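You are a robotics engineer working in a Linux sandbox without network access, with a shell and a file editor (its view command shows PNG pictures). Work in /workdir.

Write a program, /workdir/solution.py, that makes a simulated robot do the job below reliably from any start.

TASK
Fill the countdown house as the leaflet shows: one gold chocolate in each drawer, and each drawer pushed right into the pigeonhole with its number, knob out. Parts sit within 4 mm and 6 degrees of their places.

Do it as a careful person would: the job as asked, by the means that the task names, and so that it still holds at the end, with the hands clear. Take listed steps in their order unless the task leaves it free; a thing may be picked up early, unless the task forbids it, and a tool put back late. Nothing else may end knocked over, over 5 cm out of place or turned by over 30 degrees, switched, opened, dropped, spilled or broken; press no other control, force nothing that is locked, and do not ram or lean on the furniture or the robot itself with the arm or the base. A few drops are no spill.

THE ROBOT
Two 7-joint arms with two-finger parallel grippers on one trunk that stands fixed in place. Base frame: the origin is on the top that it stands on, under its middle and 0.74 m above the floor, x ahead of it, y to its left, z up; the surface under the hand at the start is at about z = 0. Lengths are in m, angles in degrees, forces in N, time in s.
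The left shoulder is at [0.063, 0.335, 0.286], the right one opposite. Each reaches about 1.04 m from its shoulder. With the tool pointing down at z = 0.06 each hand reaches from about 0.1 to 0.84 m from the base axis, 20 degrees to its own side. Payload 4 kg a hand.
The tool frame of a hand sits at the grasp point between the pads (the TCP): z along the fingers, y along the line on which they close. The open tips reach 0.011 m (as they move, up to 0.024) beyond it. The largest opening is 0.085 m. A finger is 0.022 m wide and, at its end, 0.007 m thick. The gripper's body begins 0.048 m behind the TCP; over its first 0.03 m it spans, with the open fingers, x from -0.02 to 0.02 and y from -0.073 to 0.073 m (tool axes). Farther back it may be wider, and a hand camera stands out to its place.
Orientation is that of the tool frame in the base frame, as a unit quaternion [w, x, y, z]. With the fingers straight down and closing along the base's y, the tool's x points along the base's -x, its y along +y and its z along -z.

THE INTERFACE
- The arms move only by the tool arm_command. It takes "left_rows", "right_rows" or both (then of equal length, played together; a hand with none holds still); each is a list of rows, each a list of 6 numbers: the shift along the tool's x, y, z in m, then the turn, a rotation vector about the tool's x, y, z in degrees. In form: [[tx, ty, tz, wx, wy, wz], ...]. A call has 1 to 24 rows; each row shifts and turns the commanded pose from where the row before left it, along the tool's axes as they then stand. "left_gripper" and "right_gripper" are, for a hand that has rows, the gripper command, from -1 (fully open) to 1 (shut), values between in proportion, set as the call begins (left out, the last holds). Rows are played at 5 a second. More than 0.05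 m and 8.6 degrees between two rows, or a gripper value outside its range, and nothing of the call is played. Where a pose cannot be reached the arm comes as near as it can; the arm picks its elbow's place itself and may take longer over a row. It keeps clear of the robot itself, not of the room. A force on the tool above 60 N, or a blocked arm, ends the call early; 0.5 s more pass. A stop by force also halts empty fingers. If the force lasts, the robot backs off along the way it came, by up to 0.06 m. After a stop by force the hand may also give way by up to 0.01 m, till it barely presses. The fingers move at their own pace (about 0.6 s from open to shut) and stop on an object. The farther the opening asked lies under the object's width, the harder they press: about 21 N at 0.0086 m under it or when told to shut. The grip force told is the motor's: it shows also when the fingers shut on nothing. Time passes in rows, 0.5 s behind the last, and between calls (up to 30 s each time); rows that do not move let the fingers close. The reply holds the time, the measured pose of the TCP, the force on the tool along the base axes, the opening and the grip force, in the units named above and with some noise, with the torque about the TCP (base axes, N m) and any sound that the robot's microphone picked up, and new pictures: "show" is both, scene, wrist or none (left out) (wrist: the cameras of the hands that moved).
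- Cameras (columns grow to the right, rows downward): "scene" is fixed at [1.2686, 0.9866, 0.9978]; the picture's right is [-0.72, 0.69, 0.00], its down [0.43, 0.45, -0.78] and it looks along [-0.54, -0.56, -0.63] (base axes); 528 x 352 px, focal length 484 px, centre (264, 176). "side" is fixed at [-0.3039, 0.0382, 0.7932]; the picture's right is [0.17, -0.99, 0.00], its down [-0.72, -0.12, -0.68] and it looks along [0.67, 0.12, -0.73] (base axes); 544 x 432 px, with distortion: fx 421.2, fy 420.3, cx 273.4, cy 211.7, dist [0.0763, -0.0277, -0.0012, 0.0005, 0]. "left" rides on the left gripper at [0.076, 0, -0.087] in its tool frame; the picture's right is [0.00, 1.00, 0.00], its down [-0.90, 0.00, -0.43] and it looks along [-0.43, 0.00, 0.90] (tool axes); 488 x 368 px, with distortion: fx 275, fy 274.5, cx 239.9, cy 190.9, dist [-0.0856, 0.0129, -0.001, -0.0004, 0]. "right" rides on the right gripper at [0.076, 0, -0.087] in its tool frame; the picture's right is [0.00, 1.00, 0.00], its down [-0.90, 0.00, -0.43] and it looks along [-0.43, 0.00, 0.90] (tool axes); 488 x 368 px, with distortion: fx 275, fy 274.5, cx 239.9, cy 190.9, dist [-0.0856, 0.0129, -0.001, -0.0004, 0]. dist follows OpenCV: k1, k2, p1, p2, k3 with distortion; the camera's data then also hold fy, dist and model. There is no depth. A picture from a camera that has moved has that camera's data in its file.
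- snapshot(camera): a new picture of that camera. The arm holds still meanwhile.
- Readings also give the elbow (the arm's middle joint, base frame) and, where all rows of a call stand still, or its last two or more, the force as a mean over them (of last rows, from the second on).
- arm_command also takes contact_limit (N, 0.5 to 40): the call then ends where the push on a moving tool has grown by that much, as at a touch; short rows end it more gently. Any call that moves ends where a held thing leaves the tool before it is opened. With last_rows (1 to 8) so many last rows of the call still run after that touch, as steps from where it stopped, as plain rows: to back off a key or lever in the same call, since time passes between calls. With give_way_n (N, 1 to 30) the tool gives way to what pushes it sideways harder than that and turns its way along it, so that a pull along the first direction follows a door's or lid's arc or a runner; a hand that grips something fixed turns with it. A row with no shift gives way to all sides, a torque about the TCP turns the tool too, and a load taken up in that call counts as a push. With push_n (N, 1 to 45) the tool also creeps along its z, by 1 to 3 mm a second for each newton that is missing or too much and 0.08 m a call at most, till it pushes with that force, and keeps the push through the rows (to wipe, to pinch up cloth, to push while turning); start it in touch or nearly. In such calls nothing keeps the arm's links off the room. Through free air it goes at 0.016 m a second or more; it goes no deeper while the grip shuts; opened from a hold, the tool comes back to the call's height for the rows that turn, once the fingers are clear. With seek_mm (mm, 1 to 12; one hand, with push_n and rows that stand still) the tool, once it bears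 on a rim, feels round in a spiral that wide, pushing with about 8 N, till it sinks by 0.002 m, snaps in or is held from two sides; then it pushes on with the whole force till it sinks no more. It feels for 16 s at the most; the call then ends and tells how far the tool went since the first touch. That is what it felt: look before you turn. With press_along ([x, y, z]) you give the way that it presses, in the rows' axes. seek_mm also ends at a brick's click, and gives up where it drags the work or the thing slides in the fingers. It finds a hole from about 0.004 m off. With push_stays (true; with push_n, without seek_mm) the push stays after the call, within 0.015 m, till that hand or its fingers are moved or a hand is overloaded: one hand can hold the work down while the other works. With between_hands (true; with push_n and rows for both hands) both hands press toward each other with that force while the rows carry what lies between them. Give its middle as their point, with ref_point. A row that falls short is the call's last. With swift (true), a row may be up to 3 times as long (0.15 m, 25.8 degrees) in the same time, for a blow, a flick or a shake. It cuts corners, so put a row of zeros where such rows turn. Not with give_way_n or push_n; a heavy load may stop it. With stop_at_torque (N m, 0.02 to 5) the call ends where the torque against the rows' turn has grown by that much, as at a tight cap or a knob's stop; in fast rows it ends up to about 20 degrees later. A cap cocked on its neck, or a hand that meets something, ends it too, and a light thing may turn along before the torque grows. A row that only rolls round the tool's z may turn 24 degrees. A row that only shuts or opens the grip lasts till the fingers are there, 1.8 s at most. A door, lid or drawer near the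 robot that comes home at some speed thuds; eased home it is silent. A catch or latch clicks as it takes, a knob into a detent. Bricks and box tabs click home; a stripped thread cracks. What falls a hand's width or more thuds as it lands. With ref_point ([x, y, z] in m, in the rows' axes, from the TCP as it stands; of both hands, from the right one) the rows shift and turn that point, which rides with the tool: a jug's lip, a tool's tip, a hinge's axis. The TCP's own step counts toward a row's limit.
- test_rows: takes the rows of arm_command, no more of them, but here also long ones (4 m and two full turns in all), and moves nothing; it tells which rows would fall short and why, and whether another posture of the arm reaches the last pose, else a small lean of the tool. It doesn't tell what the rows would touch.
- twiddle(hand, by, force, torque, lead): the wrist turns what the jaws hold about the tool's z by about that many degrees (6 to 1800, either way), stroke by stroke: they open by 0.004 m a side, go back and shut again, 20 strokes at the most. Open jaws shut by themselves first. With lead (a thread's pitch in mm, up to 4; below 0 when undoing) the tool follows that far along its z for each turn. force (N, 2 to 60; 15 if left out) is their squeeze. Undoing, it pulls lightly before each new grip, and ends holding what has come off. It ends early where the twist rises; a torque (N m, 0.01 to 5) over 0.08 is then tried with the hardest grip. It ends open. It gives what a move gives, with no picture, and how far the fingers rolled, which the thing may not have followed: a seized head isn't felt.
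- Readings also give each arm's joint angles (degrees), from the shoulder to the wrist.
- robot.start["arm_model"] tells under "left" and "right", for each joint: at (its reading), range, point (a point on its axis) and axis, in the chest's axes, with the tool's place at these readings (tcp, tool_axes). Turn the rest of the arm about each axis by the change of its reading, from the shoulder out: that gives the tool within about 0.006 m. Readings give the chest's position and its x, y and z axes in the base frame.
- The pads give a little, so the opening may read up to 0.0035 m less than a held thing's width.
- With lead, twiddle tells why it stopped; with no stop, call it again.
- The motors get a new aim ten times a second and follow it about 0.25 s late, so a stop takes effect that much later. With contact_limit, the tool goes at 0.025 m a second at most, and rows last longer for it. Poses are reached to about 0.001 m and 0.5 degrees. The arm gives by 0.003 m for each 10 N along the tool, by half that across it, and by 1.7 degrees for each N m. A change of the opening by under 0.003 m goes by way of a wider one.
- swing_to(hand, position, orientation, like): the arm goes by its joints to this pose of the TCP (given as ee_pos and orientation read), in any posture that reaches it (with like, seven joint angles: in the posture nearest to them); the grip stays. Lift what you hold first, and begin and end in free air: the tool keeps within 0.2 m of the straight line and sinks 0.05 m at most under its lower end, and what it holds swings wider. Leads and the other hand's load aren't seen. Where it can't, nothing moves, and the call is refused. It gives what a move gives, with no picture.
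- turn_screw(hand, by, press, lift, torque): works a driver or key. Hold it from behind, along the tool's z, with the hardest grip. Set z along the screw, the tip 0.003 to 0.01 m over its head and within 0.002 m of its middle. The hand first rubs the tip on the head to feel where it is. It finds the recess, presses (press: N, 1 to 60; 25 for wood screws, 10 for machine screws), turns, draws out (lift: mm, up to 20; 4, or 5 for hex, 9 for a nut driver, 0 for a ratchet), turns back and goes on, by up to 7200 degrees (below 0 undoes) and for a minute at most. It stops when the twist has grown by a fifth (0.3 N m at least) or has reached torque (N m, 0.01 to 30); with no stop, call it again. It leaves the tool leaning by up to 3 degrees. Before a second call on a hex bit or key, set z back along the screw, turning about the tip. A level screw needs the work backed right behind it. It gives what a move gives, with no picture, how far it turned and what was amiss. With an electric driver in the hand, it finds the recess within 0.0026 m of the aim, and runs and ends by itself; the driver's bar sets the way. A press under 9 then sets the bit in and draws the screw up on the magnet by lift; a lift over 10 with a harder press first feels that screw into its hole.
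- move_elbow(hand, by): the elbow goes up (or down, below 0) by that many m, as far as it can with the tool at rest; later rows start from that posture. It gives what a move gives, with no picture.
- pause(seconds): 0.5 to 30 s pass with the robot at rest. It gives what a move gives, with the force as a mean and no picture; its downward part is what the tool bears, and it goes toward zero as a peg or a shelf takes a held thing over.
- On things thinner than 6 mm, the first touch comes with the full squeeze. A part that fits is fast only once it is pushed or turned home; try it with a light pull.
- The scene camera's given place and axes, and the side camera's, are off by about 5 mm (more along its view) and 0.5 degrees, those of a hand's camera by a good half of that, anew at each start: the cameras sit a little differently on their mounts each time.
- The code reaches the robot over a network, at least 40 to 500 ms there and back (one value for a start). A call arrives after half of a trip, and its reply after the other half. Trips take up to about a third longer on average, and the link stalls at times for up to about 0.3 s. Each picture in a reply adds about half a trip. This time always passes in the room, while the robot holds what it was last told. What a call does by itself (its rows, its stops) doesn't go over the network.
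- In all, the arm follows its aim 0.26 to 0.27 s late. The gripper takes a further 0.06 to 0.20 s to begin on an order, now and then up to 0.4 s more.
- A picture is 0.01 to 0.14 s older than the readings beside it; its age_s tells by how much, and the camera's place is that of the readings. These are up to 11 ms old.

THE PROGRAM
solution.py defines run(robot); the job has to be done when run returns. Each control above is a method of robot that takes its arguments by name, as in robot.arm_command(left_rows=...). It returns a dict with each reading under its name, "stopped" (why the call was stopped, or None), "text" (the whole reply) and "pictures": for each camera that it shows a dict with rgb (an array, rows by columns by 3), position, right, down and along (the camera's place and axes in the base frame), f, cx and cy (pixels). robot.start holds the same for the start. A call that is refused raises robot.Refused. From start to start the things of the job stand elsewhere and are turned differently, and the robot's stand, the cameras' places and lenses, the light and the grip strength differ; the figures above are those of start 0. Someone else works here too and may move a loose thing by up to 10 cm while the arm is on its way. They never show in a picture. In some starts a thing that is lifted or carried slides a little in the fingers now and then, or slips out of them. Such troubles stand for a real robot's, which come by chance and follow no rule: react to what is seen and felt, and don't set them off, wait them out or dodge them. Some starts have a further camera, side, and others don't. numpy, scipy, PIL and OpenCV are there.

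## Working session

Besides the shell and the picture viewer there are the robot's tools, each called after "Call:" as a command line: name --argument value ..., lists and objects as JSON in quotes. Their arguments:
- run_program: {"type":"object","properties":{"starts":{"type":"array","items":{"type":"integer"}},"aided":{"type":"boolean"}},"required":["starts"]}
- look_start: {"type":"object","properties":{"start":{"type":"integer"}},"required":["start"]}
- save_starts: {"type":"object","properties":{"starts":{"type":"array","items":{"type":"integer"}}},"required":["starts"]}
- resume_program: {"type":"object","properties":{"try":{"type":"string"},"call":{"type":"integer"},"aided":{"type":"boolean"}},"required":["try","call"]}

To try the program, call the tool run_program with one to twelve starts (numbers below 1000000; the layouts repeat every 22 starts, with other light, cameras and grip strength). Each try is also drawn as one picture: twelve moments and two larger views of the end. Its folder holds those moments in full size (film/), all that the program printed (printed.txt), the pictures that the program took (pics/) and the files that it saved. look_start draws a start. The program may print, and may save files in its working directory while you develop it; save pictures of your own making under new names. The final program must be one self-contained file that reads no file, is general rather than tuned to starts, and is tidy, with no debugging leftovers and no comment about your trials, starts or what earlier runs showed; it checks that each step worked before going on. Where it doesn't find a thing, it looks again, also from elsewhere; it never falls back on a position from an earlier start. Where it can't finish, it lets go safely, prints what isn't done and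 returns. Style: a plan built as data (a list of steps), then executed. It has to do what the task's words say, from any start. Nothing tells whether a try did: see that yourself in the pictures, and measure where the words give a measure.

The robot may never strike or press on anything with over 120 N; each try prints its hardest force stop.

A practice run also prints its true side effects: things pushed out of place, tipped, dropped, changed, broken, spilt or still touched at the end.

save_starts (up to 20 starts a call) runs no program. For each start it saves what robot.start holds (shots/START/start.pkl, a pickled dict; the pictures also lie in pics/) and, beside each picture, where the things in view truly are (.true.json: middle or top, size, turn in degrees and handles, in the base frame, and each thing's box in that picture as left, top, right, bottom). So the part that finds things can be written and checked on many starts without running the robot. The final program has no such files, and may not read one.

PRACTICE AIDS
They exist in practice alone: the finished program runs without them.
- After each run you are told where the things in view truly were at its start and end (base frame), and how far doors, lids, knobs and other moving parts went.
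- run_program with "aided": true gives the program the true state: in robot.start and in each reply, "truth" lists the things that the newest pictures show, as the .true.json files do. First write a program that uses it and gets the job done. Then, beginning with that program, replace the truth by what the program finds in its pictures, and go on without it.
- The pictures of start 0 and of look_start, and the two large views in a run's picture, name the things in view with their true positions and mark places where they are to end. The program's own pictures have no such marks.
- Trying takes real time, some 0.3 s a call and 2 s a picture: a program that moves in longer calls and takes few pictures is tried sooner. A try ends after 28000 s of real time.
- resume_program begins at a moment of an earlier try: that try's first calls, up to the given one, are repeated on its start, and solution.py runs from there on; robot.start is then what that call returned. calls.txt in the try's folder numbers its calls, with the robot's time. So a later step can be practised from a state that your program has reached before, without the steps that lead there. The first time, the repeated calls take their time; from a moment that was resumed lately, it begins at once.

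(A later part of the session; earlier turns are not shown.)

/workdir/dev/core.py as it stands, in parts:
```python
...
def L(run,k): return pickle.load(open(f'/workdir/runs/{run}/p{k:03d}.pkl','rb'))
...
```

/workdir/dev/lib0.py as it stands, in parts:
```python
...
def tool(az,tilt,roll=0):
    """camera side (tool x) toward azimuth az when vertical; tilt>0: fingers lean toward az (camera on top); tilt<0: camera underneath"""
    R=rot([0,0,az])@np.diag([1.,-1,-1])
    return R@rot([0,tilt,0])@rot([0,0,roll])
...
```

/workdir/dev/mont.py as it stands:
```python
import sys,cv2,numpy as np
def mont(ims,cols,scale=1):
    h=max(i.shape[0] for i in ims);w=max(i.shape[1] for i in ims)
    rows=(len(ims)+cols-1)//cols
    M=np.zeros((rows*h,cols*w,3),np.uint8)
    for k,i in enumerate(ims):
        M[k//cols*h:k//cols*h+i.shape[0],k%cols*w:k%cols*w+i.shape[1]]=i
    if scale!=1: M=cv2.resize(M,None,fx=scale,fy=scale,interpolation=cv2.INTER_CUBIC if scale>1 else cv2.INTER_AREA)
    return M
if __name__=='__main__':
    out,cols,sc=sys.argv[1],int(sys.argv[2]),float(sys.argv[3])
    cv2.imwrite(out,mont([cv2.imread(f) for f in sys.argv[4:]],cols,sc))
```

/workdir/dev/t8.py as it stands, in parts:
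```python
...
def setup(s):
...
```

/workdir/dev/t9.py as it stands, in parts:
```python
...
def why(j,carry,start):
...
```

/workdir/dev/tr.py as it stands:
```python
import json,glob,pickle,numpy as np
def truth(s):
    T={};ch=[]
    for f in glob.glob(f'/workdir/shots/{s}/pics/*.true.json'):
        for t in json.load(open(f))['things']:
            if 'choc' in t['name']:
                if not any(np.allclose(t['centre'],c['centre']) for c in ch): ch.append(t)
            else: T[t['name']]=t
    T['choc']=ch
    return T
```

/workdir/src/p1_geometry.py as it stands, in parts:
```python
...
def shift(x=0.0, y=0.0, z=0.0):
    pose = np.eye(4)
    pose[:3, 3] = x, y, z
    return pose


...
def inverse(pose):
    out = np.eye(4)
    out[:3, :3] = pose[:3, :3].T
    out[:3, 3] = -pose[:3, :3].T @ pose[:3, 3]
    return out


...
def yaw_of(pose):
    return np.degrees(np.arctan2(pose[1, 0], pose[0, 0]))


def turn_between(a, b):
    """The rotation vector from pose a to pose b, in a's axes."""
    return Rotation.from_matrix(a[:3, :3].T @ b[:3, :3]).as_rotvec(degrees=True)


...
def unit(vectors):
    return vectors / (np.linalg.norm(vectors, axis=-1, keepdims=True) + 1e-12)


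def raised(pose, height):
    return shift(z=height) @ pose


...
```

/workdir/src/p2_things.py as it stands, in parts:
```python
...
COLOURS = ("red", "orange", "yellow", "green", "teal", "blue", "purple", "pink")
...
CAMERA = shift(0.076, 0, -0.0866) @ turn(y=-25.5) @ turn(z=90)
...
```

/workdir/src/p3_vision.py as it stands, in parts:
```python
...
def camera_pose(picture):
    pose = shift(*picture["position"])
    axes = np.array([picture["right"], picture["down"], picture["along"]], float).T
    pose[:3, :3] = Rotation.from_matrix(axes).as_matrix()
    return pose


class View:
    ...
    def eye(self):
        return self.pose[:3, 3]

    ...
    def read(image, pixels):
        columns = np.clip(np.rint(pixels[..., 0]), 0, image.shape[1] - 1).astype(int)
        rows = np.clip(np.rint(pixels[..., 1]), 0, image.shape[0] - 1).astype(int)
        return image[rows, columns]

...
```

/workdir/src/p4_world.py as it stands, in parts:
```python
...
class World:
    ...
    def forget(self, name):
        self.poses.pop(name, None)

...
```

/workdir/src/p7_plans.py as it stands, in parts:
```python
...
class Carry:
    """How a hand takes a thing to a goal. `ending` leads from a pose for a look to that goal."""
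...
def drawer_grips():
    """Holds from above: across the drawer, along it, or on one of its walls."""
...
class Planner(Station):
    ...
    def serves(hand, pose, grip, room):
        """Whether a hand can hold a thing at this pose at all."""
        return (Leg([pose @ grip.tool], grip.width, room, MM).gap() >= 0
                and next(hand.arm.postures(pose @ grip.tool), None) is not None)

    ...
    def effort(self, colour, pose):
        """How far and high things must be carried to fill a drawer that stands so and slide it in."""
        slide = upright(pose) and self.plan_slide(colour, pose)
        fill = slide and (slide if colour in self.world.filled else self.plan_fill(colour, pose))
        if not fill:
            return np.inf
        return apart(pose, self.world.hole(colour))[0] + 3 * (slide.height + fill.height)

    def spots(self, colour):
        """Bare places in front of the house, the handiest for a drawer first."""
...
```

```bash
cd /workdir; cat src/p8_job.py dev/debug.py dev/e5.py dev/e7.py dev/t8.py dev/ed.py dev/mk.sh dev/core.py dev/show.py dev/tt.py; ls runs
```

```text
# ---------------------------------------------------------------- the steps

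SEARCH_PLACES = [(0.35, 0.0), (0.6, -0.25), (0.6, 0.2), (0.2, 0.2), (0.35, -0.4), (0.4, 0.4)]


class Job(Planner):
    """Each step is a method that acts and checks, or raises Setback."""

    def __init__(self, robot):
        super().__init__(robot)
        self.staged, self.surveyed = {}, False

    def look_round(self):
        for camera in self.robot.start["pictures"]:
            if camera not in HANDS:
                self.world.observe(View(self.robot.snapshot(camera=camera)["pictures"][camera]),
                                   self.robot_blocks())

    def seek(self, what, found):
        """Look from one place after another till `found` says so."""
        for aside, place in itertools.product((0, 60), SEARCH_PLACES):
            if found():
                return
            self.look_at(np.r_[place, 0], aside=aside)
        if not found():
            raise Setback(f"{what} can't be found")

    def locate(self, name):
        poses, blur = self.world.poses, self.world.blur
        if name in poses and blur[name] > 3 * MM:
            self.look_at(poses[name][:3, 3])
        self.seek(name, lambda: name in poses)

    def take(self, carry):
        """Go to a thing, look, grip and lift it."""
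        hand, name, grip, world = carry.hand, carry.name, carry.grip, self.world
        opening = grip.width + grip.play
        self.swing(hand, hand.arm.aloft(grip.approach(world.poses[name])[0]), carry.posture)
        for _ in range(3):
            last = world.poses[name]
            hand.move(grip.approach(last)[0], opening=opening)
            self.look(hand)
            distance, angle = apart(last, world.poses.get(name, TABLE.poses[0]))
            if distance > 0.02 or angle > 10:
                raise Setback(f"{name} is no longer where it was")
            if distance < 0.004:
                break
        start = world.poses[name]
        _, near, grasp = grip.approach(start)
        if Leg([hand.pose, near, grasp], opening, self.room(hand, name), 0.5 * MM).gap() < 0:
            raise Setback(f"the fingers have no room at {name}")
        hand.move(near, grasp, touch=4)
        hand.grip(grip.width - grip.squeeze)
        if not hand.holds(grip):
            hand.grip(opening)
            raise Setback(f"the grip on {name} failed")
        world.forget(name)
        hand.carry, hand.trail = carry, []
        hand.move(carry.way(start)[0] @ grip.tool, stride=0.02)
        return start

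    def held(self, carry, tool):
        """Look at the thing in the hand; the tool's pose in its frame, and the view."""
        hand, shape = carry.hand, shape_of(carry.name)
        expected = hand.pose @ inverse(tool)
        view = self.look(hand, carry.name, shape.blocks.at(expected).grown(0.004))
        find = find_held(view, shape, expected, hand.pose)
        _log('held', _six(expected, find.pose), find.support, find.share, find.paint)
        if not hand.holds(carry.grip) or not find.holds(0.6, 0.25):
            raise Setback(f"{carry.name} isn't seen in the fingers")
        return inverse(find.pose) @ hand.pose, view

    def convey(self, carry):
        """Take a thing to the pose for the look at its goal; the hold on it and the view there."""
        start = self.take(carry)
        carry.hand.move(*[pose @ carry.grip.tool for pose in carry.way(start)[1:]], stride=0.025)
        return self.held(carry, carry.grip.tool)

    def leave(self, hand, play):
        """Let go, draw back and look."""
        grip, hand.carry = hand.carry.grip, None
        hand.grip(grip.width + play)
        hand.move(*grip.approach(hand.pose @ inverse(grip.tool))[1::-1], stride=0.02)
        return self.look(hand)

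    def recover(self):
        """Put back what a hand still holds, clear the hands and look for what was lost."""
        for hand in self.hands:
            carry = hand.carry
            if carry and hand.holds(carry.grip):
                grasp, *way = hand.trail
                hand.glide([pose for pose in way[::-1] if apart(pose, grasp)[0] > 0.01])
                hand.glide([grasp], 0.004, touch=2)
                self.leave(hand, 0.008)
            elif carry:
                hand.carry, place = None, hand.pose[:3, 3] * (1, 1, 0)
                self.rise(hand)
                self.look_at(place, 0.35)
            self.rise(hand)

    def survey(self):
        world = self.world
        for hand in self.hands:
            self.park(hand)
        self.look_round()
        self.seek("the house or the leaflet", lambda: {"house", "leaflet"} <= set(world.poses))
        for hand in self.hands[::-1]:
            if hand.mount is None:
                self.calibrate(hand)
        for name in COLOURS:
            self.locate(name)
        self.surveyed = True

    def bring(self, colour):
        """See that a drawer stands upright, with room to work at it and if need be nearer the house."""
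        world = self.world
        self.locate(colour)
        self.seek("a chocolate", lambda: colour in world.filled or world.chocolates())
        carry = self.plan_staging(colour)
        if carry:
            tool, _ = self.convey(carry)
            carry.hand.move(carry.ending[1] @ tool, raised(carry.ending[2], 0.006) @ tool, stride=0.02)
            carry.hand.glide([raised(carry.ending[2], -0.001) @ tool], 0.002, touch=2)
            world.note(colour, carry.ending[2], 2 * MM)
            self.leave(carry.hand, 0.008)
            if colour not in world.poses:
                raise Setback(f"the {colour} drawer doesn't stand as it should")
        elif self.effort(colour, world.poses[colour]) == np.inf:
            raise Setback(f"there is no way to fetch the {colour} drawer")
        self.staged[colour] = world.poses[colour]

    def fill(self, colour):
        world = self.world
        carry = self.plan_fill(colour, world.poses[colour])
        if carry is None:
            raise Setback(f"no chocolate can be brought to the {colour} drawer")
        drawer = world.poses[colour]
        tool, view = self.convey(carry)
        ending = [world.poses[colour] @ inverse(drawer) @ pose for pose in carry.ending]
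        carry.hand.move(ending[1] @ tool)
        carry.hand.glide([ending[2] @ tool], 0.004, touch=2)
        _log('release', _six(world.poses[colour], carry.hand.pose @ inverse(tool)))
        view = self.leave(carry.hand, 0.004)
        world.filled[colour] = CHOCOLATE_PLACE

    def slide_in(self, colour):
        world = self.world
        carry = self.plan_slide(colour, world.poses[colour])
        if carry is None:
            raise Setback(f"the {colour} drawer can't be taken to its pigeonhole")
        hand = carry.hand
        tool, view = self.convey(carry)
        for _ in range(3):
            house = refine(view, SHAPES["house"], world.poses["house"], view.hiders, FREE)
            hole = house @ pigeonhole(colour)
            _f = Find(view, SHAPES['house'], house, view.hiders); _log('house', _six(world.poses['house'], house), _f.support, _f.share, _six(hole, hand.pose @ inverse(tool)))
            distance, angle = apart(hand.pose, in_hole(hole, 64, 3.5) @ tool)
            if distance < 0.0012 and angle < 0.6:
                break
            hand.move(in_hole(hole, 64, 3.5) @ tool)
            tool, view = self.held(carry, tool)
        hand.move(in_hole(hole, 50, 3.5) @ tool, stride=0.003, touch=3)
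        hand.move(in_hole(hole, 25, 2.5) @ tool, stride=0.005, touch=3)
        out = -(inverse(world.hole(colour)) @ carry.ending[-1])[1, 3] / MM
        hand.glide([in_hole(hole, out + 8, 1.5) @ tool], 0.005, touch=3)
        hand.glide([in_hole(hole, out if out > 1 else -8, 1.5) @ tool], 0.002, touch=3)
        _log('depth', _six(hole, hand.pose @ inverse(tool)))
        world.housed.add(colour)
        self.leave(hand, 0.012)

    def push_home(self, colour):
        hand, posture, grip, way = self.plan_push(colour)
        self.swing(hand, hand.arm.aloft(way[0]), posture)
        hand.move(way[0], opening=PUSH_OPENING)
        view = self.look(hand)
        house = refine(view, SHAPES["house"], self.world.poses["house"], view.hiders, FREE)
        hole = house @ pigeonhole(colour)
        hand.move(in_hole(hole, 45, 0) @ grip.tool)
        hand.glide([in_hole(hole, 5, 0) @ grip.tool], 0.005, touch=3)
        hand.glide([in_hole(hole, -8, 0) @ grip.tool], 0.002, touch=3)
        _log('pushed', _six(hole, hand.pose @ inverse(grip.tool)))
        hand.move(*way[1::-1])
        self.look(hand)


# ---- development logging
import pickle as _pk, time as _tm
np.set_printoptions(suppress=True, linewidth=200, precision=1)
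_N = [0]
def _six(a, b):
    return np.r_[(inverse(a) @ b)[:3, 3] * 1000, turn_between(a, b)]
def _log(*a):
    with open('log.txt', 'a') as f: print(*a, file=f)
_oldview = Hand.view
def _view(self):
    r = self.robot.snapshot(camera=self.side); p = r["pictures"][self.side]
    d = dict(p); d.update(cam=self.side, mount=self.mount, opening=self.opening, tool=self.pose, truth=r.get('truth'),
                          world={k: v for k, v in _W[0].__dict__.items() if k != 'numbers'} if _W else None,
                          last={k: v for k, v in self.reading.items() if k not in ('pictures', 'arm_model', 'text')})
    _pk.dump(d, open(f'p{_N[0]:03d}.pkl', 'wb')); _log('  view', _N[0], self.side); _N[0] += 1
    _T[:] = r.get('truth') or []
    return View(p, np.eye(4) if self.mount is None else self.mount, self.opening)
Hand.view = _view
_W = []; _T = []; _C = [0]
_oldinit = World.__init__
def _init(self):
    _oldinit(self); _W[:] = [self]
World.__init__ = _init
_oldcall = Hand.call
def _call(self, control, **a):
    try:
        return _oldcall(self, control, **a)
    finally:
        r = self.reading
        _log(f"    {r['time_s']:.1f}s cpu {_tm.process_time():.0f}", self.side, 'swing' if 'like' in a else len(a[self.side + '_rows']), self.pose[:3, 3] * 1000, self.posture.round(),
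             (self.posture - a['like']).round() if 'like' in a else '', 'open %.1f %.0fN' % (self.opening * 1000, r[self.side + '_grip_force']), r[self.side + '_force'], (r['stopped'] or '')[:90], [l for l in r.get('text', '').split('\n') if 'sound' in l or 'heard' in l] or '')
Hand.call = _call
_oldglide = Hand.glide
def _glide(self, poses, *a, **k):
    r = _oldglide(self, poses, *a, **k)
    with open('log.txt', 'a') as f: print('          err', _six(poses[-1], self.pose), k.get('touch', ''), file=f)
    return r
Hand.glide = _glide

def run(robot):
    job = Job(robot); w = job.world
    job.survey()
    for c in COLOURS[:5]:
        for step in (job.bring, job.fill, job.slide_in, job.push_home):
          for k in range(2):
            _log('STEP', step.__name__, c)
            try: step(c); break
            except Setback as e:
                print(c, step.__name__, e); _log('SETBACK', e); job.recover()
          else: return
    for h in job.hands: job.park(h)

def run(robot):
    job = Job(robot); hand = job.hands[1]
    def tp(t): return on_table(*t['centre'][:2], t['yaw']) @ shift(y=-.0195)
    T = robot.start['truth']
    C = [np.array(t['centre']) for t in T if 'choc' in t['name']]
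    D = {t['name'].split()[0]: tp(t) for t in T if 'drawer' in t['name']}
    first = True
    for c, (n, depth, op, side) in zip(C, (('yellow', 0, 27, 0), ('teal', 0, 30, 0), ('orange', 0, 27, 90), ('blue', 8, 27, 0), ('purple', 0, 34, 0))):
        az = wrap(yaw_of(D[n]) + side); az = az if abs(az) < 100 else wrap(az + 180)
        g = Grip.at((0, 0, 3 * MM), pointing(az, 0), 0.024, 0.016, 4.5 * MM)
        P = shift(*c[:2], 0.004) @ g.tool
        if first:
            top = hand.arm.aloft(P); job.swing(hand, top, next(hand.arm.postures(top))); first = False
        hand.glide([raised(P, 0.06)], opening=0.04)
        hand.glide([P], 0.02)
        hand.grip(0.024 - 4.5 * MM)
        Q = shift(*(D[n] @ CHOCOLATE_PLACE)[:3, 3]) @ g.tool
        hand.glide([raised(P, 0.06), raised(Q, 0.06), raised(Q, 0.04)], 0.03)
        hand.glide([raised(Q, 0.036)])
        s = hand.glide([raised(Q, (depth - 1) * MM)], 0.003, touch=2)
        a = _six(Q, hand.pose)[:3], bool(s), round(hand.opening * 1000, 1)
        hand.view()
        hand.grip(op * MM); o = hand.opening * 1000, hand.reading['right_grip_force']
        hand.view()
        hand.glide([raised(hand.pose, 0.07)], 0.01)
        hand.view()
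        d = [t for t in _T if t['name'].startswith(n)][0]
        r = min((apply(inverse(tp(d)), t['centre']) * 1000 - (0, 28.5, 14.5) for t in _T if 'choc' in t['name']), key=np.linalg.norm)
        print(n, depth, op, side, a, o, 'choc', r, 'drawer moved', _six(D[n], tp(d)))
exec(open('/workdir/dev/core.py').read())
class R: pass
def setup(s):
    r=R();r.start=pickle.load(open(f'../shots/{s}/start.pkl','rb'));j=Job(r);w=j.world;T=truth(s)
    v=View(r.start['pictures']['scene']);w.observe(v);off=shift(*np.mean([(tpose(T[c+' little drawer'])-w.poses[c])[:3,3] for c in COLOURS if c in w.poses],0));w.poses['leaflet']=off@w.poses['leaflet']
    ch=[off@w.poses.pop(n) for n in w.chocolates()]
    if len(ch)<8:
        C=np.array([t['centre'] for t in T['choc']]);ch=[shift(*c[:2],.004) for c in list(C)+[C[6]+C[3]-C[2]]]
    for n,t in T.items():
        if n!='choc': w.note(n.split()[0].replace('countdown','house'),tpose(t),0)
    for i,P in enumerate(ch): w.note(f'chocolate {i}',P,0)
    cells=np.argwhere(np.ones(CELLS));P=np.c_[cells*CELL+CORNER,np.zeros(len(cells))];C=np.array([c[:3,3] for c in ch])
    v.pose=off@v.pose
    hid=(w.solids()+j.robot_blocks()).grown(.008).hide(P,v.eye);tab=v.read(cv2.morphologyEx(v.paint('table'),cv2.MORPH_CLOSE,np.ones((5,5))),v.project(P))>0
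    ty=min((90,135,180),key=lambda a:abs(wrap(a-yaw_of(w.poses['leaflet']))));n=turn(z=ty)[:3,1]
    D=np.array([w.poses[c][:3,3] for c in COLOURS])
    w.bare.flat[:]=(np.linalg.norm(P[:,None]-C,axis=2).min(1)>.045)&np.where(hid,P@n>(D@n).min()-.04,tab)
    return j
if __name__=='__main__':
  for s in map(int,sys.argv[1:]):
    j=setup(s);w=j.world;out=f'{s}:'
    for c in COLOURS:
        t=time.process_time();out+=' | '
        k=j.plan_staging(c)
        if k is None and j.effort(c,w.poses[c])==np.inf: out+='NOFETCH';w.forget(c);continue
        if k:
            w.poses[c]=k.ending[-1];out+='F%s%.0f/%.0f/%.0f '%(k.hand.side[0],k.grip.width*1000,k.grip.cost,k.height*100)
        k=j.plan_fill(c,w.poses[c]);j.busy=k.hand;w.forget(k.name);out+='C%s%.0f/%.0f '%(k.hand.side[0],np.degrees(np.arccos(-k.grip.tool[2,2])),k.height*100)
        k=j.plan_slide(c,w.poses[c]);j.busy=k.hand;w.forget(c);w.housed.add(c);out+='S%s%.0f/%.0f %.0fs'%(k.hand.side[0],np.degrees(np.arccos(-k.grip.tool[2,2])),k.height*100,time.process_time()-t)
    print(out,flush=True)
class Ed:
    def __init__(s,f): s.f='/workdir/src/'+f;s.s=open(s.f).read()
    def rep(s,a,b):
        assert s.s.count(a)==1,(a,s.s.count(a))
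        s.s=s.s.replace(a,b);open(s.f,'w').write(s.s)
    def span(s,a,b,new):
        i=s.s.index(a);j=len(s.s) if b is None else s.s.index(b,i)
        s.s=s.s[:i]+new+s.s[j:];open(s.f,'w').write(s.s)
#!/bin/bash
cd /workdir; cat src/p*.py "$@" > solution.py; python -m pyflakes solution.py 2>/dev/null; python -c "import ast;ast.parse(open('solution.py').read())"
import glob as _g,pickle,time,sys
sys.path.insert(0,'/workdir/dev')
for _f in sorted(_g.glob('/workdir/src/p*.py')): exec(compile(open(_f).read(),_f,'exec'))
from mont import mont
from tr import truth
np.set_printoptions(suppress=True,linewidth=170,precision=2)
def L(run,k): return pickle.load(open(f'/workdir/runs/{run}/p{k:03d}.pkl','rb'))
def tpose(t):
    T=on_table(*t['centre'][:2],t['yaw'])
    return T@shift(y=-.0195) if 'drawer' in t['name'] else T
def draw(v,items,s=2):
    im=cv2.resize(v.image.astype(np.uint8)[...,::-1]*(0.6+0.4*v.clear[...,None]),None,fx=s,fy=s,interpolation=cv2.INTER_CUBIC).clip(0,255).astype(np.uint8)
    for sh,T in items:
        P,W=sh.edges(apply(inverse(T),v.eye))
        for u in v.project(apply(T,P)): cv2.circle(im,tuple(((u+.5)*s-.5).round().astype(int)),1,(255,0,255),-1)
        for nm,P in sh.paints(apply(inverse(T),v.eye))[1:]:
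            for u in v.project(apply(T,P)): cv2.circle(im,tuple(((u+.5)*s-.5).round().astype(int)),1,(255,255,0),-1)
    return im
def V(p,mount=None):
    m=mount if mount is not None else p.get('mount')
    return View(p,np.eye(4) if m is None else m,p['opening'])
def wdraw(v,poses,s=1.5,k=None):
    im=draw(v,[(shape_of(n),T) for n,T in poses.items()],s)
    if k is not None: cv2.putText(im,str(k),(8,24),0,0.8,(0,255,255),2)
    return im
# show.py run cols scale k...: each picture with the world as it stood after it
exec(open('/workdir/dev/core.py').read())
import os
run,cols,sc=sys.argv[1],int(sys.argv[2]),float(sys.argv[3]);ims=[]
for k in map(int,sys.argv[4:]):
    p=L(run,k);n=L(run,k+1) if os.path.exists(f'/workdir/runs/{run}/p{k+1:03d}.pkl') else p
    ims.append(wdraw(V(p),n['world']['poses'],sc,k))
cv2.imwrite('/workdir/dev/a.png',mont(ims,cols))
# tt.py run: where each chocolate truly lies in its drawer, view by view
exec(open('/workdir/dev/core.py').read())
import os
run=sys.argv[1];last={};k=0
while os.path.exists(f'/workdir/runs/{run}/p{k:03d}.pkl'):
    p=L(run,k);T=p['truth'] or [];out=[]
    for d in T:
        if 'drawer' in d['name']:
            P=tpose(d)
            for c in T:
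                if 'choc' in c['name']:
                    r=(apply(inverse(P),c['centre'])*1000-(0,28.5,d['centre'][2]*1000-21+14.5))
                    if np.abs(r).max()<30:
                        n=d['name'].split()[0]
                        if n not in last or np.abs(last[n]-r).max()>1.6: out.append(f"{n} {r.round(1)} tilt {c['tilt']} drawer z {d['centre'][2]} tilt {d['tilt']}");last[n]=r
    if out: print(k,*out)
    k+=1
003_start1
004_start1
005_start13
006_start1
006_start16
007_start1
008_start1
009_start1
010_start1
011_start2
011_start6
012_start2
012_start7
012_start9
```

View /workdir/start0/pics/000_scene.png

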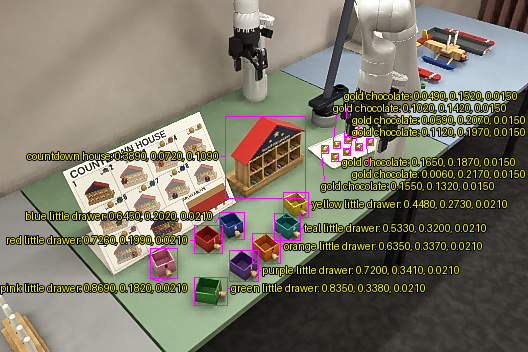

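```bash
cd /workdir; ls shots/1 shots/1/pics; cat shots/0/pics/000_scene.true.json | python -c "
import json,sys
d=json.load(sys.stdin)
for t in (d if isinstance(d,list) else d.get('things',d)): print(t)
" | cut -c1-330; ls runs/009_start1 | head -30; cat runs/009_start1/log.txt | grep -v err | sed -n 60,140p | cut -c1-200
```

```text
shots/1:
pics
start.pkl

shots/1/pics:
000_left.json
000_left.png
000_left.true.json
000_right.json
000_right.png
000_right.true.json
000_scene.json
000_scene.png
000_scene.true.json
000_side.json
000_side.png
000_side.true.json
{'name': 'countdown house', 'centre': [0.389, 0.072, 0.109], 'size': [0.268, 0.107, 0.218], 'yaw': -180.0, 'tilt': 0, 'foot_top_z': [0.0, 0.218], 'box': [225, 116, 305, 198]}
{'name': 'red little drawer', 'centre': [0.726, 0.199, 0.021], 'size': [0.05, 0.075, 0.042], 'yaw': -177.0, 'tilt': 0, 'foot_top_z': [0.0, 0.042], 'box': [194, 225, 222, 253]}
{'name': 'gold chocolate', 'centre': [0.165, 0.187, 0.015], 'size': [0.024, 0.024, 0.021], 'yaw': 169.0, 'tilt': 0, 'foot_top_z': [0.004, 0.025], 'box': [331, 153, 338, 161]}
{'name': 'orange little drawer', 'centre': [0.635, 0.337, 0.021], 'size': [0.05, 0.075, 0.042], 'yaw': 175.0, 'tilt': 0, 'foot_top_z': [0.0, 0.042], 'box': [252, 233, 280, 263]}
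{'name': 'gold chocolate', 'centre': [0.112, 0.197, 0.015], 'size': [0.024, 0.024, 0.021], 'yaw': -151.0, 'tilt': 0, 'foot_top_z': [0.004, 0.025], 'box': [343, 148, 350, 155]}
{'name': 'yellow little drawer', 'centre': [0.448, 0.273, 0.021], 'size': [0.05, 0.075, 0.042], 'yaw': 168.0, 'tilt': 0, 'foot_top_z': [0.0, 0.042], 'box': [283, 192, 308, 217]}
{'name': 'gold chocolate', 'centre': [0.059, 0.207, 0.015], 'size': [0.024, 0.024, 0.021], 'yaw': -111.0, 'tilt': 0, 'foot_top_z': [0.004, 0.025], 'box': [355, 143, 362, 150]}
{'name': 'green little drawer', 'centre': [0.835, 0.338, 0.021], 'size': [0.05, 0.075, 0.042], 'yaw': -145.0, 'tilt': 0, 'foot_top_z': [0.0, 0.042], 'box': [194, 277, 227, 305]}
{'name': 'gold chocolate', 'centre': [0.006, 0.217, 0.015], 'size': [0.024, 0.024, 0.021], 'yaw': -71.0, 'tilt': 0, 'foot_top_z': [0.004, 0.025], 'box': [366, 138, 373, 145]}
{'name': 'teal little drawer', 'centre': [0.533, 0.32, 0.021], 'size': [0.05, 0.075, 0.042], 'yaw': 180.0, 'tilt': 0, 'foot_top_z': [0.0, 0.042], 'box': [274, 213, 300, 240]}
{'name': 'gold chocolate', 'centre': [0.155, 0.132, 0.015], 'size': [0.024, 0.024, 0.021], 'yaw': -31.0, 'tilt': 0, 'foot_top_z': [0.004, 0.025], 'box': [321, 145, 328, 153]}
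{'name': 'blue little drawer', 'centre': [0.645, 0.202, 0.021], 'size': [0.05, 0.075, 0.042], 'yaw': 167.0, 'tilt': 0, 'foot_top_z': [0.0, 0.042], 'box': [219, 212, 244, 239]}
{'name': 'gold chocolate', 'centre': [0.102, 0.142, 0.015], 'size': [0.024, 0.024, 0.021], 'yaw': 9.0, 'tilt': 0, 'foot_top_z': [0.004, 0.025], 'box': [333, 141, 340, 148]}
{'name': 'purple little drawer', 'centre': [0.72, 0.341, 0.021], 'size': [0.05, 0.075, 0.042], 'yaw': -174.0, 'tilt': 0, 'foot_top_z': [0.0, 0.042], 'box': [229, 250, 258, 281]}
{'name': 'gold chocolate', 'centre': [0.049, 0.152, 0.015], 'size': [0.024, 0.024, 0.021], 'yaw': 49.0, 'tilt': 0, 'foot_top_z': [0.004, 0.025], 'box': [344, 136, 351, 143]}
{'name': 'pink little drawer', 'centre': [0.869, 0.182, 0.021], 'size': [0.05, 0.075, 0.042], 'yaw': 166.0, 'tilt': 0, 'foot_top_z': [0.0, 0.042], 'box': [150, 248, 177, 278]}
calls.txt
film
film.png
log.txt
p000.pkl
p001.pkl
p002.pkl
p003.pkl
p004.pkl
p005.pkl
p006.pkl
p007.pkl
p008.pkl
p009.pkl
p010.pkl
p011.pkl
p012.pkl
p013.pkl
p014.pkl
p015.pkl
p016.pkl
p017.pkl
p018.pkl
p019.pkl
p020.pkl
p021.pkl
p022.pkl
p023.pkl
p024.pkl
p025.pkl
    164.9s cpu 13 right 2 [270.8 103.7  33.6] [66. 43.  3. 99. -4. 38. 67.]  open 21.3 17N [-0.1, 0.1, -0.3]  
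    165.7s cpu 13 right 1 [271.8 104.5  53.8] [66. 41.  3. 98. -4. 41. 67.]  open 21.3 17N [-0.5, 0.2, -0.4]  
    168.9s cpu 13 right 13 [379.4 -99.5  85.8] [ 37.  30.   2. 114.  -1.  36.  93.]  open 21.3 17N [0.2, 0.6, -0.7]  
  view 13 right
held [ 1.3 -0.4 -1.6  0.  -0.  -0. ] 0.8823529411764706 0.4722222222222222 0.75
    170.2s cpu 14 right 2 [353.1 -59.7  85.3] [ 43.  30.   2. 114.  -2.  36.  87.]  open 21.3 18N [-1.4, 0.8, 0.1]  
    172.0s cpu 14 right 6 [353.9 -61.3  61.8] [ 43.  33.   1. 115.  -1.  32.  87.]  open 21.3 18N [1.3, -0.4, 0.4]  
release [   0.3   28.2   31.2    0.1   -0.  -127.3]
    173.4s cpu 14 right 2 [353.4 -62.   62.2] [ 43.  33.   1. 115.  -1.  32.  87.]  open 27.9 0N [0.3, 0.4, 0.1]  
    174.8s cpu 14 right 4 [354.7 -61.5 125.3] [ 44.  26.   2. 111.  -2.  43.  88.]  open 27.9 0N [-0.7, 0.2, -0.1]  
  view 14 right
STEP slide_in red
    177.4s cpu 14 right 7 [354.4 -63.2 338.1] [42. 12.  1. 87. -0. 81. 86.]  open 27.9 0N [0.1, 0.7, 0.2]  
    189.6s cpu 14 right swing [474.9  22.7 339.8] [ 58.  35.  39.  56. 159. -94.  11.] [-0. -0. -1.  0.  1.  1. -0.] open 27.9 0N [-0.3, 0.5, 1.3]  
    191.6s cpu 14 right 7 [424.   -9.8  90.7] [  52.   66.   32.   52.  156. -104.   12.]  open 33.8 0N [0.3, 0.4, -0.3]  
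  view 15 right
    195.5s cpu 14 right 3 [397.  -31.3  32.7] [ 54.  66.  32.  64. 155. -92.  14.]  open 33.8 0N [-0.1, -0.3, -0.3]  
    196.9s cpu 14 right 2 [396.8 -31.2  32.5] [ 54.  66.  32.  65. 155. -92.  14.]  open 14.4 31N [0.1, 0.7, -0.3]  
    197.7s cpu 14 right 1 [395.3 -31.4  50.3] [ 55.  64.  33.  65. 156. -93.  15.]  open 14.4 31N [0.2, 0.1, -0.1]  
    199.7s cpu 14 right 7 [ 392.6 -106.   120. ] [ 53.  54.  36.  76. 162. -93.  22.]  open 14.4 31N [0.4, 0.0, -0.6]  
  view 16 right
held [-0.2  0.9 -0.4  0.4  0.1 -0.6] 0.9489795918367347 0.9607843137254902 0.9444444
house [ 0.7 -0.2  0.6  0.1 -0.1 -0.1] 0.96 0.33783783783783783 [ -0.2 -69.6   3.4   0.7   0.2  -0.6]
    200.9s cpu 15 right 1 [ 386.  -109.5  120.8] [ 54.  52.  36.  79. 162. -91.  22.]  open 14.4 30N [-0.1, -0.7, -0.6]  
  view 17 right
held [ 0.  -0.1  0.2 -0.   0.   0. ] 0.9591836734693877 0.9607843137254902 0.9444444
house [ 1.  -0.3  0.7  0.1 -0.1 -0.1] 0.95 0.3389830508474576 [  0.6 -62.8   3.7  -0.1   0.1  -0.1]
    202.2s cpu 15 right 1 [ 388.1 -109.7  120.8] [ 54.  52.  36.  78. 162. -91.  22.]  open 14.4 30N [-0.4, -0.3, -0.6]  
  view 18 right
held [-0.3 -0.1 -0.4  0.  -0.  -0.1] 0.9489795918367347 0.9607843137254902 0.9444444
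house [ 0.6 -0.3  0.5  0.1 -0.1 -0.1] 0.8979591836734694 0.33220338983050846 [ -0.7 -64.4   3.6  -0.1   0.1  -0.2]
    204.3s cpu 16 right 5 [ 376.8 -116.5  121.2] [ 54.  51.  36.  82. 162. -89.  23.]  open 14.4 31N [-0.1, -0.4, -0.2]  
    206.1s cpu 16 right 6 [ 356.3 -132.6  119.9] [ 56.  49.  36.  88. 163. -86.  24.]  open 14.4 31N [-0.1, -0.1, -2.2]  
    206.9s cpu 16 right 1 [ 358.8 -131.5  118.1] [ 55.  49.  36.  87. 163. -86.  23.]  open 14.4 31N [-0.1, -0.3, 0.9]  
    208.2s cpu 16 right 4 [ 352.3 -136.5  119.7] [ 56.  48.  36.  89. 163. -85.  24.]  open 14.4 31N [0.4, -0.3, -0.1]  
depth [ -0.1 -19.6   2.5  -0.1  -0.1  -0.1]
    209.4s cpu 16 right 2 [ 352.1 -136.6  119.5] [ 56.  48.  36.  89. 163. -85.  24.]  open 26.1 0N [-0.2, 0.6, 0.9]  
    210.8s cpu 16 right 4 [ 380.1 -114.2  171.2] [ 54.  48.  36.  78. 164. -96.  22.]  open 26.1 0N [0.7, 0.8, -0.1]  
  view 19 right
STEP push_home red
    213.3s cpu 16 right 7 [509.1 -16.8 336.6] [ 52.  36.  39.  56. 158. -94.  17.]  open 26.1 0N [-0.8, 0.8, 0.3]  
    223.9s cpu 16 right swing [ 395.  -332.7  449.9] [ -0.   3.   0.  77.   0. 100.   0.] [-6.  0. -7. -0.  1. -0. -1.] open 26.1 0N [0.5, 0.1, -1.2]  
    230.5s cpu 16 left swing [548.7  79.1 339.4] [ 27.  34.  -0.  53.   0.  93. 115.] [-1.  0. -2. -0.  1.  0. -1.] open 85.4 0N [-0.1, 0.3, -0.4]  
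    232.8s cpu 16 left 8 [ 401.3 -104.7  144.3] [ 19.  59. -17.  69. -36.  80. 127.]  open 22.3 0N [-0.7, 0.8, 0.1]  
  view 20 left
    234.3s cpu 16 left 2 [ 373.4 -118.1  112.3] [ 21.  61. -18.  73. -36.  74. 129.]  open 21.6 0N [-0.7, -0.1, 0.1]  
    236.5s cpu 16 left 8 [ 344.6 -143.6  114.1] [ 23.  60. -20.  76. -38.  70. 128.]  open 22.0 0N [-0.4, -0.1, 0.1]  
    238.3s cpu 16 left 8 [ 337.1 -147.1  113.6] [ 24.  60. -20.  77. -38.  69. 128.]  open 21.5 0N [1.0, 0.7, -0.5] stopped in row 6 (left hand): the force on the tool changed by as much as was asked;
pushed [ 0.6  1.8  0.2  0.4 -0.  -0. ]
    239.7s cpu 16 left 4 [ 401.3 -103.9  144.1] [ 19.  60. -18.  68. -34.  80. 126.]  open 21.9 0N [-0.2, -0.4, 0.0]  
  view 21 left
STEP bring orange
    243.6s cpu 18 left 9 [549.7  78.5 343. ] [ 27.  34.  -1.  52.   0.  94. 115.]  open 21.9 0N [-0.4, -0.4, 0.3]  
    250.1s cpu 18 left swing [402.1 335.4 449.9] [  4.   4.   6.  76.  -0. 100.   2.] [ 4. -0.  4.  0. -0. -0.  0.] open 21.9 0N [-0.5, -0.1, 0.5]  
    257.6s cpu 18 right swing [ 571.1 -141.   339.5] [  49.   45.   74.   56.  -44.  104. -132.] [-1. -1. -3. -0.  2. -1. -1.] open 26.1 0N [-0.2, -0.9, -0.4]  
    259.6s cpu 18 right 7 [ 612.3 -126.9  103.5] [  49.   62.   66.   72.  -55.   79. -124.]  open 61.2 0N [1.1, -1.0, -0.3]  
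  view 22 right
    263.2s cpu 18 right 2 [ 608.5 -124.    41.8] [  49.   66.   63.   76.  -58.   72. -122.]  open 61.2 0N [0.6, 0.7, 0.5]  
    264.6s cpu 18 right 2 [ 608.6 -123.9   42.1] [  49.   66.   63.   76.  -58.   72. -122.]  open 50.0 31N [-0.4, 0.1, 0.5]  
    265.3s cpu 18 right 1 [ 610.2 -126.9   60.2] [  49.   65.   64.   75.  -58.   74. -122.]  open 50.0 30N [0.2, -0.4, 0.0]  
    268.7s cpu 18 right 14 [408.8  16.2  96.6] [  83.   56.   71.   96.  -57.   71. -141.]  open 50.0 30N [-0.3, -0.5, 0.0]  
  view 23 right
held [-0.1  0.5 -3.1 -0.1 -0.4  0.2] 1.0 0.5894736842105263 0.85
    270.6s cpu 18 right 5 [369.7 -15.5  49. ] [  86.   57.   68.  108.  -61.   62. -135.]  open 50.0 31N [0.2, 0.7, -0.3]  
    272.3s cpu 18 right 4 [369.6 -14.4  44.2] [  86.   58.   68.  108.  -62.   61. -134.]  open 50.0 31N [-0.1, 0.0, 1.4] stopped in row 4 (right hand): the force on the tool changed by as much as was
    273.4s cpu 18 right 2 [369.6 -14.4  44.2] [  86.   58.   68.  108.  -62.   61. -134.]  open 57.8 0N [0.3, 0.9, -0.3]  
    274.8s cpu 18 right 4 [369.6 -14.8 107.7] [  88.   51.   73.  106.  -54.   67. -139.]  open 57.8 0N [-0.8, -0.6, -0.3]  
  view 24 right
STEP fill orange
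    277.4s cpu 19 right 7 [370.1 -11.3 339.5] [  92.   36.   86.   80.  -37.   96. -154.]  open 57.8 0N [0.4, 0.0, -0.5]  
    289.3s cpu 19 right swing [316.8 136.5 340.2] [64. 31.  7. 58. -4. 91. 68.] [ 1.  0.  3.  0. -2.  0.  1.] open 57.8 0N [0.2, -0.6, -0.2]  
    291.3s cpu 19 right 7 [318.5 137.1  95.5] [64. 43.  5. 85. -4. 53. 69.]  open 39.9 0N [-0.5, -1.1, 0.7]  
  view 25 right
    294.7s cpu 19 right 2 [317.  136.4  32.5] [63. 48.  4. 88. -4. 44. 69.]  open 39.9 0N [0.4, -0.6, 0.0]  
    296.6s cpu 19 right 2 [317.  136.5  32.6] [63. 48.  4. 88. -4. 44. 69.]  open 22.1 18N [0.0, 0.8, 0.3]  
    297.6s cpu 19 right 2 [315.4 136.1  53.2] [64. 46.  4. 88. -3. 47. 68.]  open 22.1 18N [-0.2, -0.4, 0.4]  
    300.6s cpu 19 right 12 [392.3 -48.   85.1] [ 42.  34.   2. 106.  -2.  40.  89.]  open 22.1 18N [-0.3, 0.1, -0.7]  
  view 26 right
held [ 1.8 -0.3 -0.5 -0.  -0.   0. ] 1.0 0.5 0.875
    301.8s cpu 19 right 2 [369.7 -12.8  85.3] [ 47.  34.   2. 105.  -2.  41.  84.]  open 22.1 18N [0.3, -0.3, -0.3]  
    303.7s cpu 19 right 7 [367.8 -14.   67.4] [ 47.  36.   2. 106.  -2.  38.  83.]  open 15.1 0N [1.0, 0.3, 0.2] stopped in row 7 (right hand): the held thing left the tool; the commanded pose is now 
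```

```bash
cd /workdir/dev; export OMP_NUM_THREADS=1; (timeout 500 python t8.py 0 > o1.txt 2>&1 &) ; cat > t11.py <<'E'
exec(open('/workdir/dev/core.py').read())
for k in range(12,34):
    p=L('009_start1',k)
    if p['cam']!='right': continue
    d=inverse(p['tool']@CAMERA)@camera_pose(p)
    print(k,(d[:3,3]*1000).round(1),turn_between(np.eye(4),d).round(2),p.get('age_s'))
print([k for k in p if k not in('rgb',)], list(p['last']))
E
python t11.py; grep -n snapshot ../runs/009_start1/calls.txt | head -3; timeout 400 python t8.py 16; cat o1.txt; cat t9.py t10.py
```

```text
12 [ 0.6  0.4 -0.5] [-0.04 -0.04  0.03] 0.096
13 [ 1.1 -0.1 -0.4] [-0.02  0.04  0.13] 0.094
14 [ 0.9 -0.1  0. ] [-0.12 -0.11  0.03] 0.123
15 [-0.4  0.7  0.5] [ 0.13 -0.09  0.02] 0.099
16 [ 0.1  0.3 -0.3] [-0.09 -0.19 -0.01] 0.112
17 [-0.   0.3 -0.5] [-0.1  -0.13 -0.08] 0.113
18 [-0.3  0.6 -0.2] [-0.07 -0.12 -0.04] 0.111
19 [-0.1  0.5  0.1] [-0.07 -0.07  0.14] 0.098
22 [-0.1  0.2  0.3] [-0.05 -0.11 -0.06] 0.12
23 [-0.2  0.4  0.3] [-0.01 -0.11 -0.  ] 0.108
24 [-0.3  0.7 -0.2] [-0.03 -0.05  0.07] 0.092
25 [0.5 0.  0.2] [-0.06  0.04  0.07] 0.12
26 [ 1.1 -0.1 -0. ] [-0.05  0.04  0.05] 0.11
27 [ 0.8 -0.2 -0.1] [-0.08 -0.03  0.05] 0.11
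['position', 'right', 'down', 'along', 'f', 'cx', 'cy', 'fy', 'dist', 'model', 'age_s', 'cam', 'mount', 'opening', 'tool', 'truth', 'world', 'last'] ['stopped', 'time_s', 'left_ee_pos', 'left_orientation', 'left_force', 'left_moment', 'left_opening', 'left_grip_force', 'left_joint angles', 'left_elbow', 'right_ee_pos', 'right_orientation', 'right_force', 'right_moment', 'right_opening', 'right_grip_force', 'right_joint angles', 'right_elbow', 'chest position', 'chest axes', 'truth', "right joints allow a turn about the tool's z of", "left joints allow a turn about the tool's z of", 'left_mean force', 'right_mean force', 'stopped in row 4 (right hand)', 'stopped in row 6 (left hand)', 'stopped in row 7 (right hand)']
3:3 16.1 s snapshot
4:4 18.7 s snapshot
7:7 29.5 s snapshot
0: | Fl50/0/6 Cr14/2 Sl55/6 22s | Fl50/0/6 Cr14/2 Sl55/2 20s | Fl50/0/2 Cr14/2 Sl55/2 58s | NOFETCH | Fl50/1/2 Cr0/2 Sl55/2 43s | Fl50/0/2 Cr14/2 Sl55/2 14s | Fl50/0/2 Cr14/2 Sl55/2 11s | NOFETCH
__name__='x'
exec(open('/workdir/dev/t8.py').read())
def why(j,carry,start):
    hand, grip, blocks = carry.hand, carry.grip, shape_of(carry.name).blocks
    room, load = j.room(hand, carry.name), blocks.at(inverse(grip.tool))
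    approach, retreat = grip.approach(start), grip.approach(carry.ending[-1])[::-1]
    taking = [Leg([hand.arm.aloft(approach[0]), approach[0]], grip.width + grip.play, room, 0.008), Leg(approach, grip.width + grip.play, room)]
    leaving = [Leg([pose @ grip.tool for pose in carry.ending], grip.width, room, MM), Leg(retreat + [hand.arm.aloft(retreat[-1])], grip.width + 0.004, room, MM)]
    print(hand.side,'gaps',[round(float(l.gap())*1000,1) for l in taking+leaving],end=' ')
    for height,de in CARRY_WAYS:
        way = [pose @ grip.tool for pose in replace(carry, height=height,detour=-de*j.world.poses['house'][:3,1]).way(start)]
        moving = [Leg([approach[-1], way[0]], grip.width, room, -0.5 * MM, load), Leg(way, grip.width, room, 0.007, load)]
        if min(l.gap() for l in moving)>=0: break
    print('h',height,de)
    poses=[p for l in taking+moving+leaving for p in l.poses];arm=hand.arm
    for po in arm.postures(poses[0]):
        path=[po];msg='ok';B=between(poses)
        for i,p in enumerate(B):
            q=arm.reach(p,path[-1])
            if q is None: msg=f'unreach {i}/{len(B)}';break
            if not arm.allows(q): msg=f'range {i}/{len(B)} {q.round()}';break
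            if np.abs(q-path[-1]).max()>25: msg=f'jump {i}/{len(B)} {q.round()}';break
            path.append(q)
        upper = arm.rods[2].at([inverse(f[6] @ arm.tool) @ f[2] for f in map(arm.frames, path)])
        print('    ',po.round(),msg,'links',round(arm.links(path).gap(room+TABLE)*1000),'upper',round(upper.gap(HAND_BODY)*1000))
for a in sys.argv[1:]:
    s,c=a.split(',');s=int(s);j=setup(s);w=j.world
    for o in COLOURS[:COLOURS.index(c)]: w.forget(o);w.housed.add(o)
    S=list(itertools.islice(j.spots(c),40));print(s,'spots',[tuple(((inverse(w.poses['house'])@p)[:2,3]*1000).round().astype(int).tolist()) for p in S[:12]])
    if not S: continue
    hole=w.hole(c);ending=[in_hole(hole, 70, 3.5), in_hole(hole, 0, 1.5)]
    for hand in j.hands: why(j,Carry(hand,c,next(knob_grips()),ending),S[0])
__name__='x'
exec(open('/workdir/dev/t8.py').read())
for a in sys.argv[1:]:
    s,c=a.split(',');s=int(s);j=setup(s);w=j.world
    S=next(j.spots(c));g=next(knob_grips())
    for h in j.hands:
        arm=h.arm;al=arm.allows;arm.allows=lambda p,margin=0:p is not None
        for nm,p in (('aloft',arm.aloft(g.approach(S)[0])),('grasp',S@g.tool),('in',w.hole(c)@g.tool)):
            print(s,h.side,nm,p[:3,3],p[:3,2],*[q.round().astype(int).tolist() for q in arm.postures(p)][:5])
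```

```bash
cd /workdir/dev; export OMP_NUM_THREADS=1; cat > t12.py <<'E'
__name__='x'
exec(open('/workdir/dev/t8.py').read())
src=open('/workdir/dev/t9.py').read();exec(src[src.index('def why'):src.index('for a in sys.argv')])
s,c=sys.argv[1].split(',');s=int(s);j=setup(s);w=j.world
print({n:(p[:2,3].round(3).tolist(),round(yaw_of(p))) for n,p in w.poses.items() if 'choc' not in n})
for o in COLOURS[:COLOURS.index(c)]: w.forget(o);w.housed.add(o)
S=list(itertools.islice(j.spots(c),10))
for p in S[:8]:
    t=time.time();print(p[:2,3],round(yaw_of(p)),j.effort(c,p),round(time.time()-t,1))
start=w.poses[c];goal=S[0]
for g in drawer_grips():
    for hand in j.hands:
        room=j.room(hand,c)
        a,b=j.serves(hand,start,g,room),j.serves(hand,goal,g,room)
        if a:
            print(hand.side,g.width,g.tool[:3,3],g.tool[:3,2],a,b,end=' ')
            back = -unit((goal @ g.tool)[:3, 0] * (1, 1, 0)) * 0.05
            if b: why(j,Carry(hand,c,g,[shift(*back) @ raised(goal, 0.056), raised(goal,.03), goal]),start)
            else: print()
E
timeout 280 python t12.py 0,green | cut -c1-170 | head -70 > o1.txt & timeout 280 python t12.py 0,pink | cut -c1-170 | head -50; wait; cat o1.txt
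```

```text
{'house': ([0.389, 0.072], -180), 'leaflet': ([0.767, 0.111], 179), 'red': ([0.725, 0.218], -177), 'orange': ([0.637, 0.356], 175), 'yellow': ([0.452, 0.292], 168), 'gree
[0.3  0.28] -180 inf 0.3
[0.3  0.26] -180 inf 0.3
[0.33 0.28] -180 inf 0.3
[0.33 0.26] -180 inf 0.4
[0.3 0.3] -180 inf 0.4
[0.3  0.24] -180 inf 0.3
[0.27 0.28] -180 inf 0.3
[0.27 0.26] -180 inf 0.3
left 0.057 [0.01 0.03 0.04] [-0.31 -0.   -0.95] True False 
left 0.057 [0.01 0.03 0.04] [-0.54 -0.   -0.84] True False 
left 0.057 [0.01 0.03 0.04] [-0.31  0.   -0.95] True False 
left 0.057 [0.01 0.03 0.04] [-0.54  0.   -0.84] True False 
left 0.003 [0.01 0.06 0.05] [-0.31 -0.   -0.95] True False 
left 0.003 [0.01 0.06 0.05] [-0.54 -0.   -0.84] True False 
left 0.003 [0.01 0.06 0.05] [-0.31  0.   -0.95] True False 
left 0.003 [0.01 0.06 0.05] [-0.54  0.   -0.84] True False 
{'house': ([0.389, 0.072], -180), 'leaflet': ([0.767, 0.111], 179), 'red': ([0.725, 0.218], -177), 'orange': ([0.637, 0.356], 175), 'yellow': ([0.452, 0.292], 168), 'gree
[0.3  0.28] -180 inf 0.3
[0.3  0.26] -180 inf 0.3
[0.33 0.28] -180 inf 0.3
[0.33 0.26] -180 inf 0.3
[0.3 0.3] -180 inf 0.3
[0.3  0.24] -180 inf 0.3
[0.27 0.28] -180 inf 0.3
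[0.27 0.26] -180 inf 0.3
left 0.05 [-0.    0.02  0.04] [ 0.    0.31 -0.95] True False 
left 0.05 [-0.    0.02  0.04] [ 0.    0.54 -0.84] True False 
left 0.05 [0.   0.02 0.04] [-0.    0.31 -0.95] True False 
left 0.05 [0.   0.02 0.04] [-0.    0.54 -0.84] True False 
left 0.05 [-0.    0.01  0.04] [ 0.    0.31 -0.95] True False 
left 0.05 [-0.    0.01  0.04] [ 0.    0.54 -0.84] True False 
left 0.05 [0.   0.01 0.04] [-0.    0.31 -0.95] True False 
left 0.05 [0.   0.01 0.04] [-0.    0.54 -0.84] True False 
left 0.05 [-0.    0.03  0.04] [ 0.    0.54 -0.84] True False 
left 0.05 [0.   0.03 0.04] [-0.    0.54 -0.84] True False 
left 0.057 [0.01 0.03 0.04] [-0.31 -0.   -0.95] True False 
left 0.057 [0.01 0.03 0.04] [-0.54 -0.   -0.84] True False 
left 0.057 [0.01 0.03 0.04] [-0.31  0.   -0.95] True False 
left 0.057 [0.01 0.03 0.04] [-0.54  0.   -0.84] True False 
left 0.003 [0.01 0.06 0.05] [-0.31 -0.   -0.95] True False 
left 0.003 [0.01 0.06 0.05] [-0.54 -0.   -0.84] True False 
left 0.003 [0.01 0.06 0.05] [-0.31  0.   -0.95] True False 
left 0.003 [0.01 0.06 0.05] [-0.54  0.   -0.84] True False 
left 0.003 [-0.02  0.02  0.05] [ 0.    0.54 -0.84] True False 
left 0.003 [-0.02  0.02  0.05] [-0.    0.54 -0.84] True False 
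left 0.003 [0.02 0.02 0.05] [ 0.    0.31 -0.95] True False 
left 0.003 [0.02 0.02 0.05] [ 0.    0.54 -0.84] True False 
left 0.003 [0.02 0.02 0.05] [-0.    0.31 -0.95] True False 
left 0.003 [0.02 0.02 0.05] [-0.    0.54 -0.84] True False 
```

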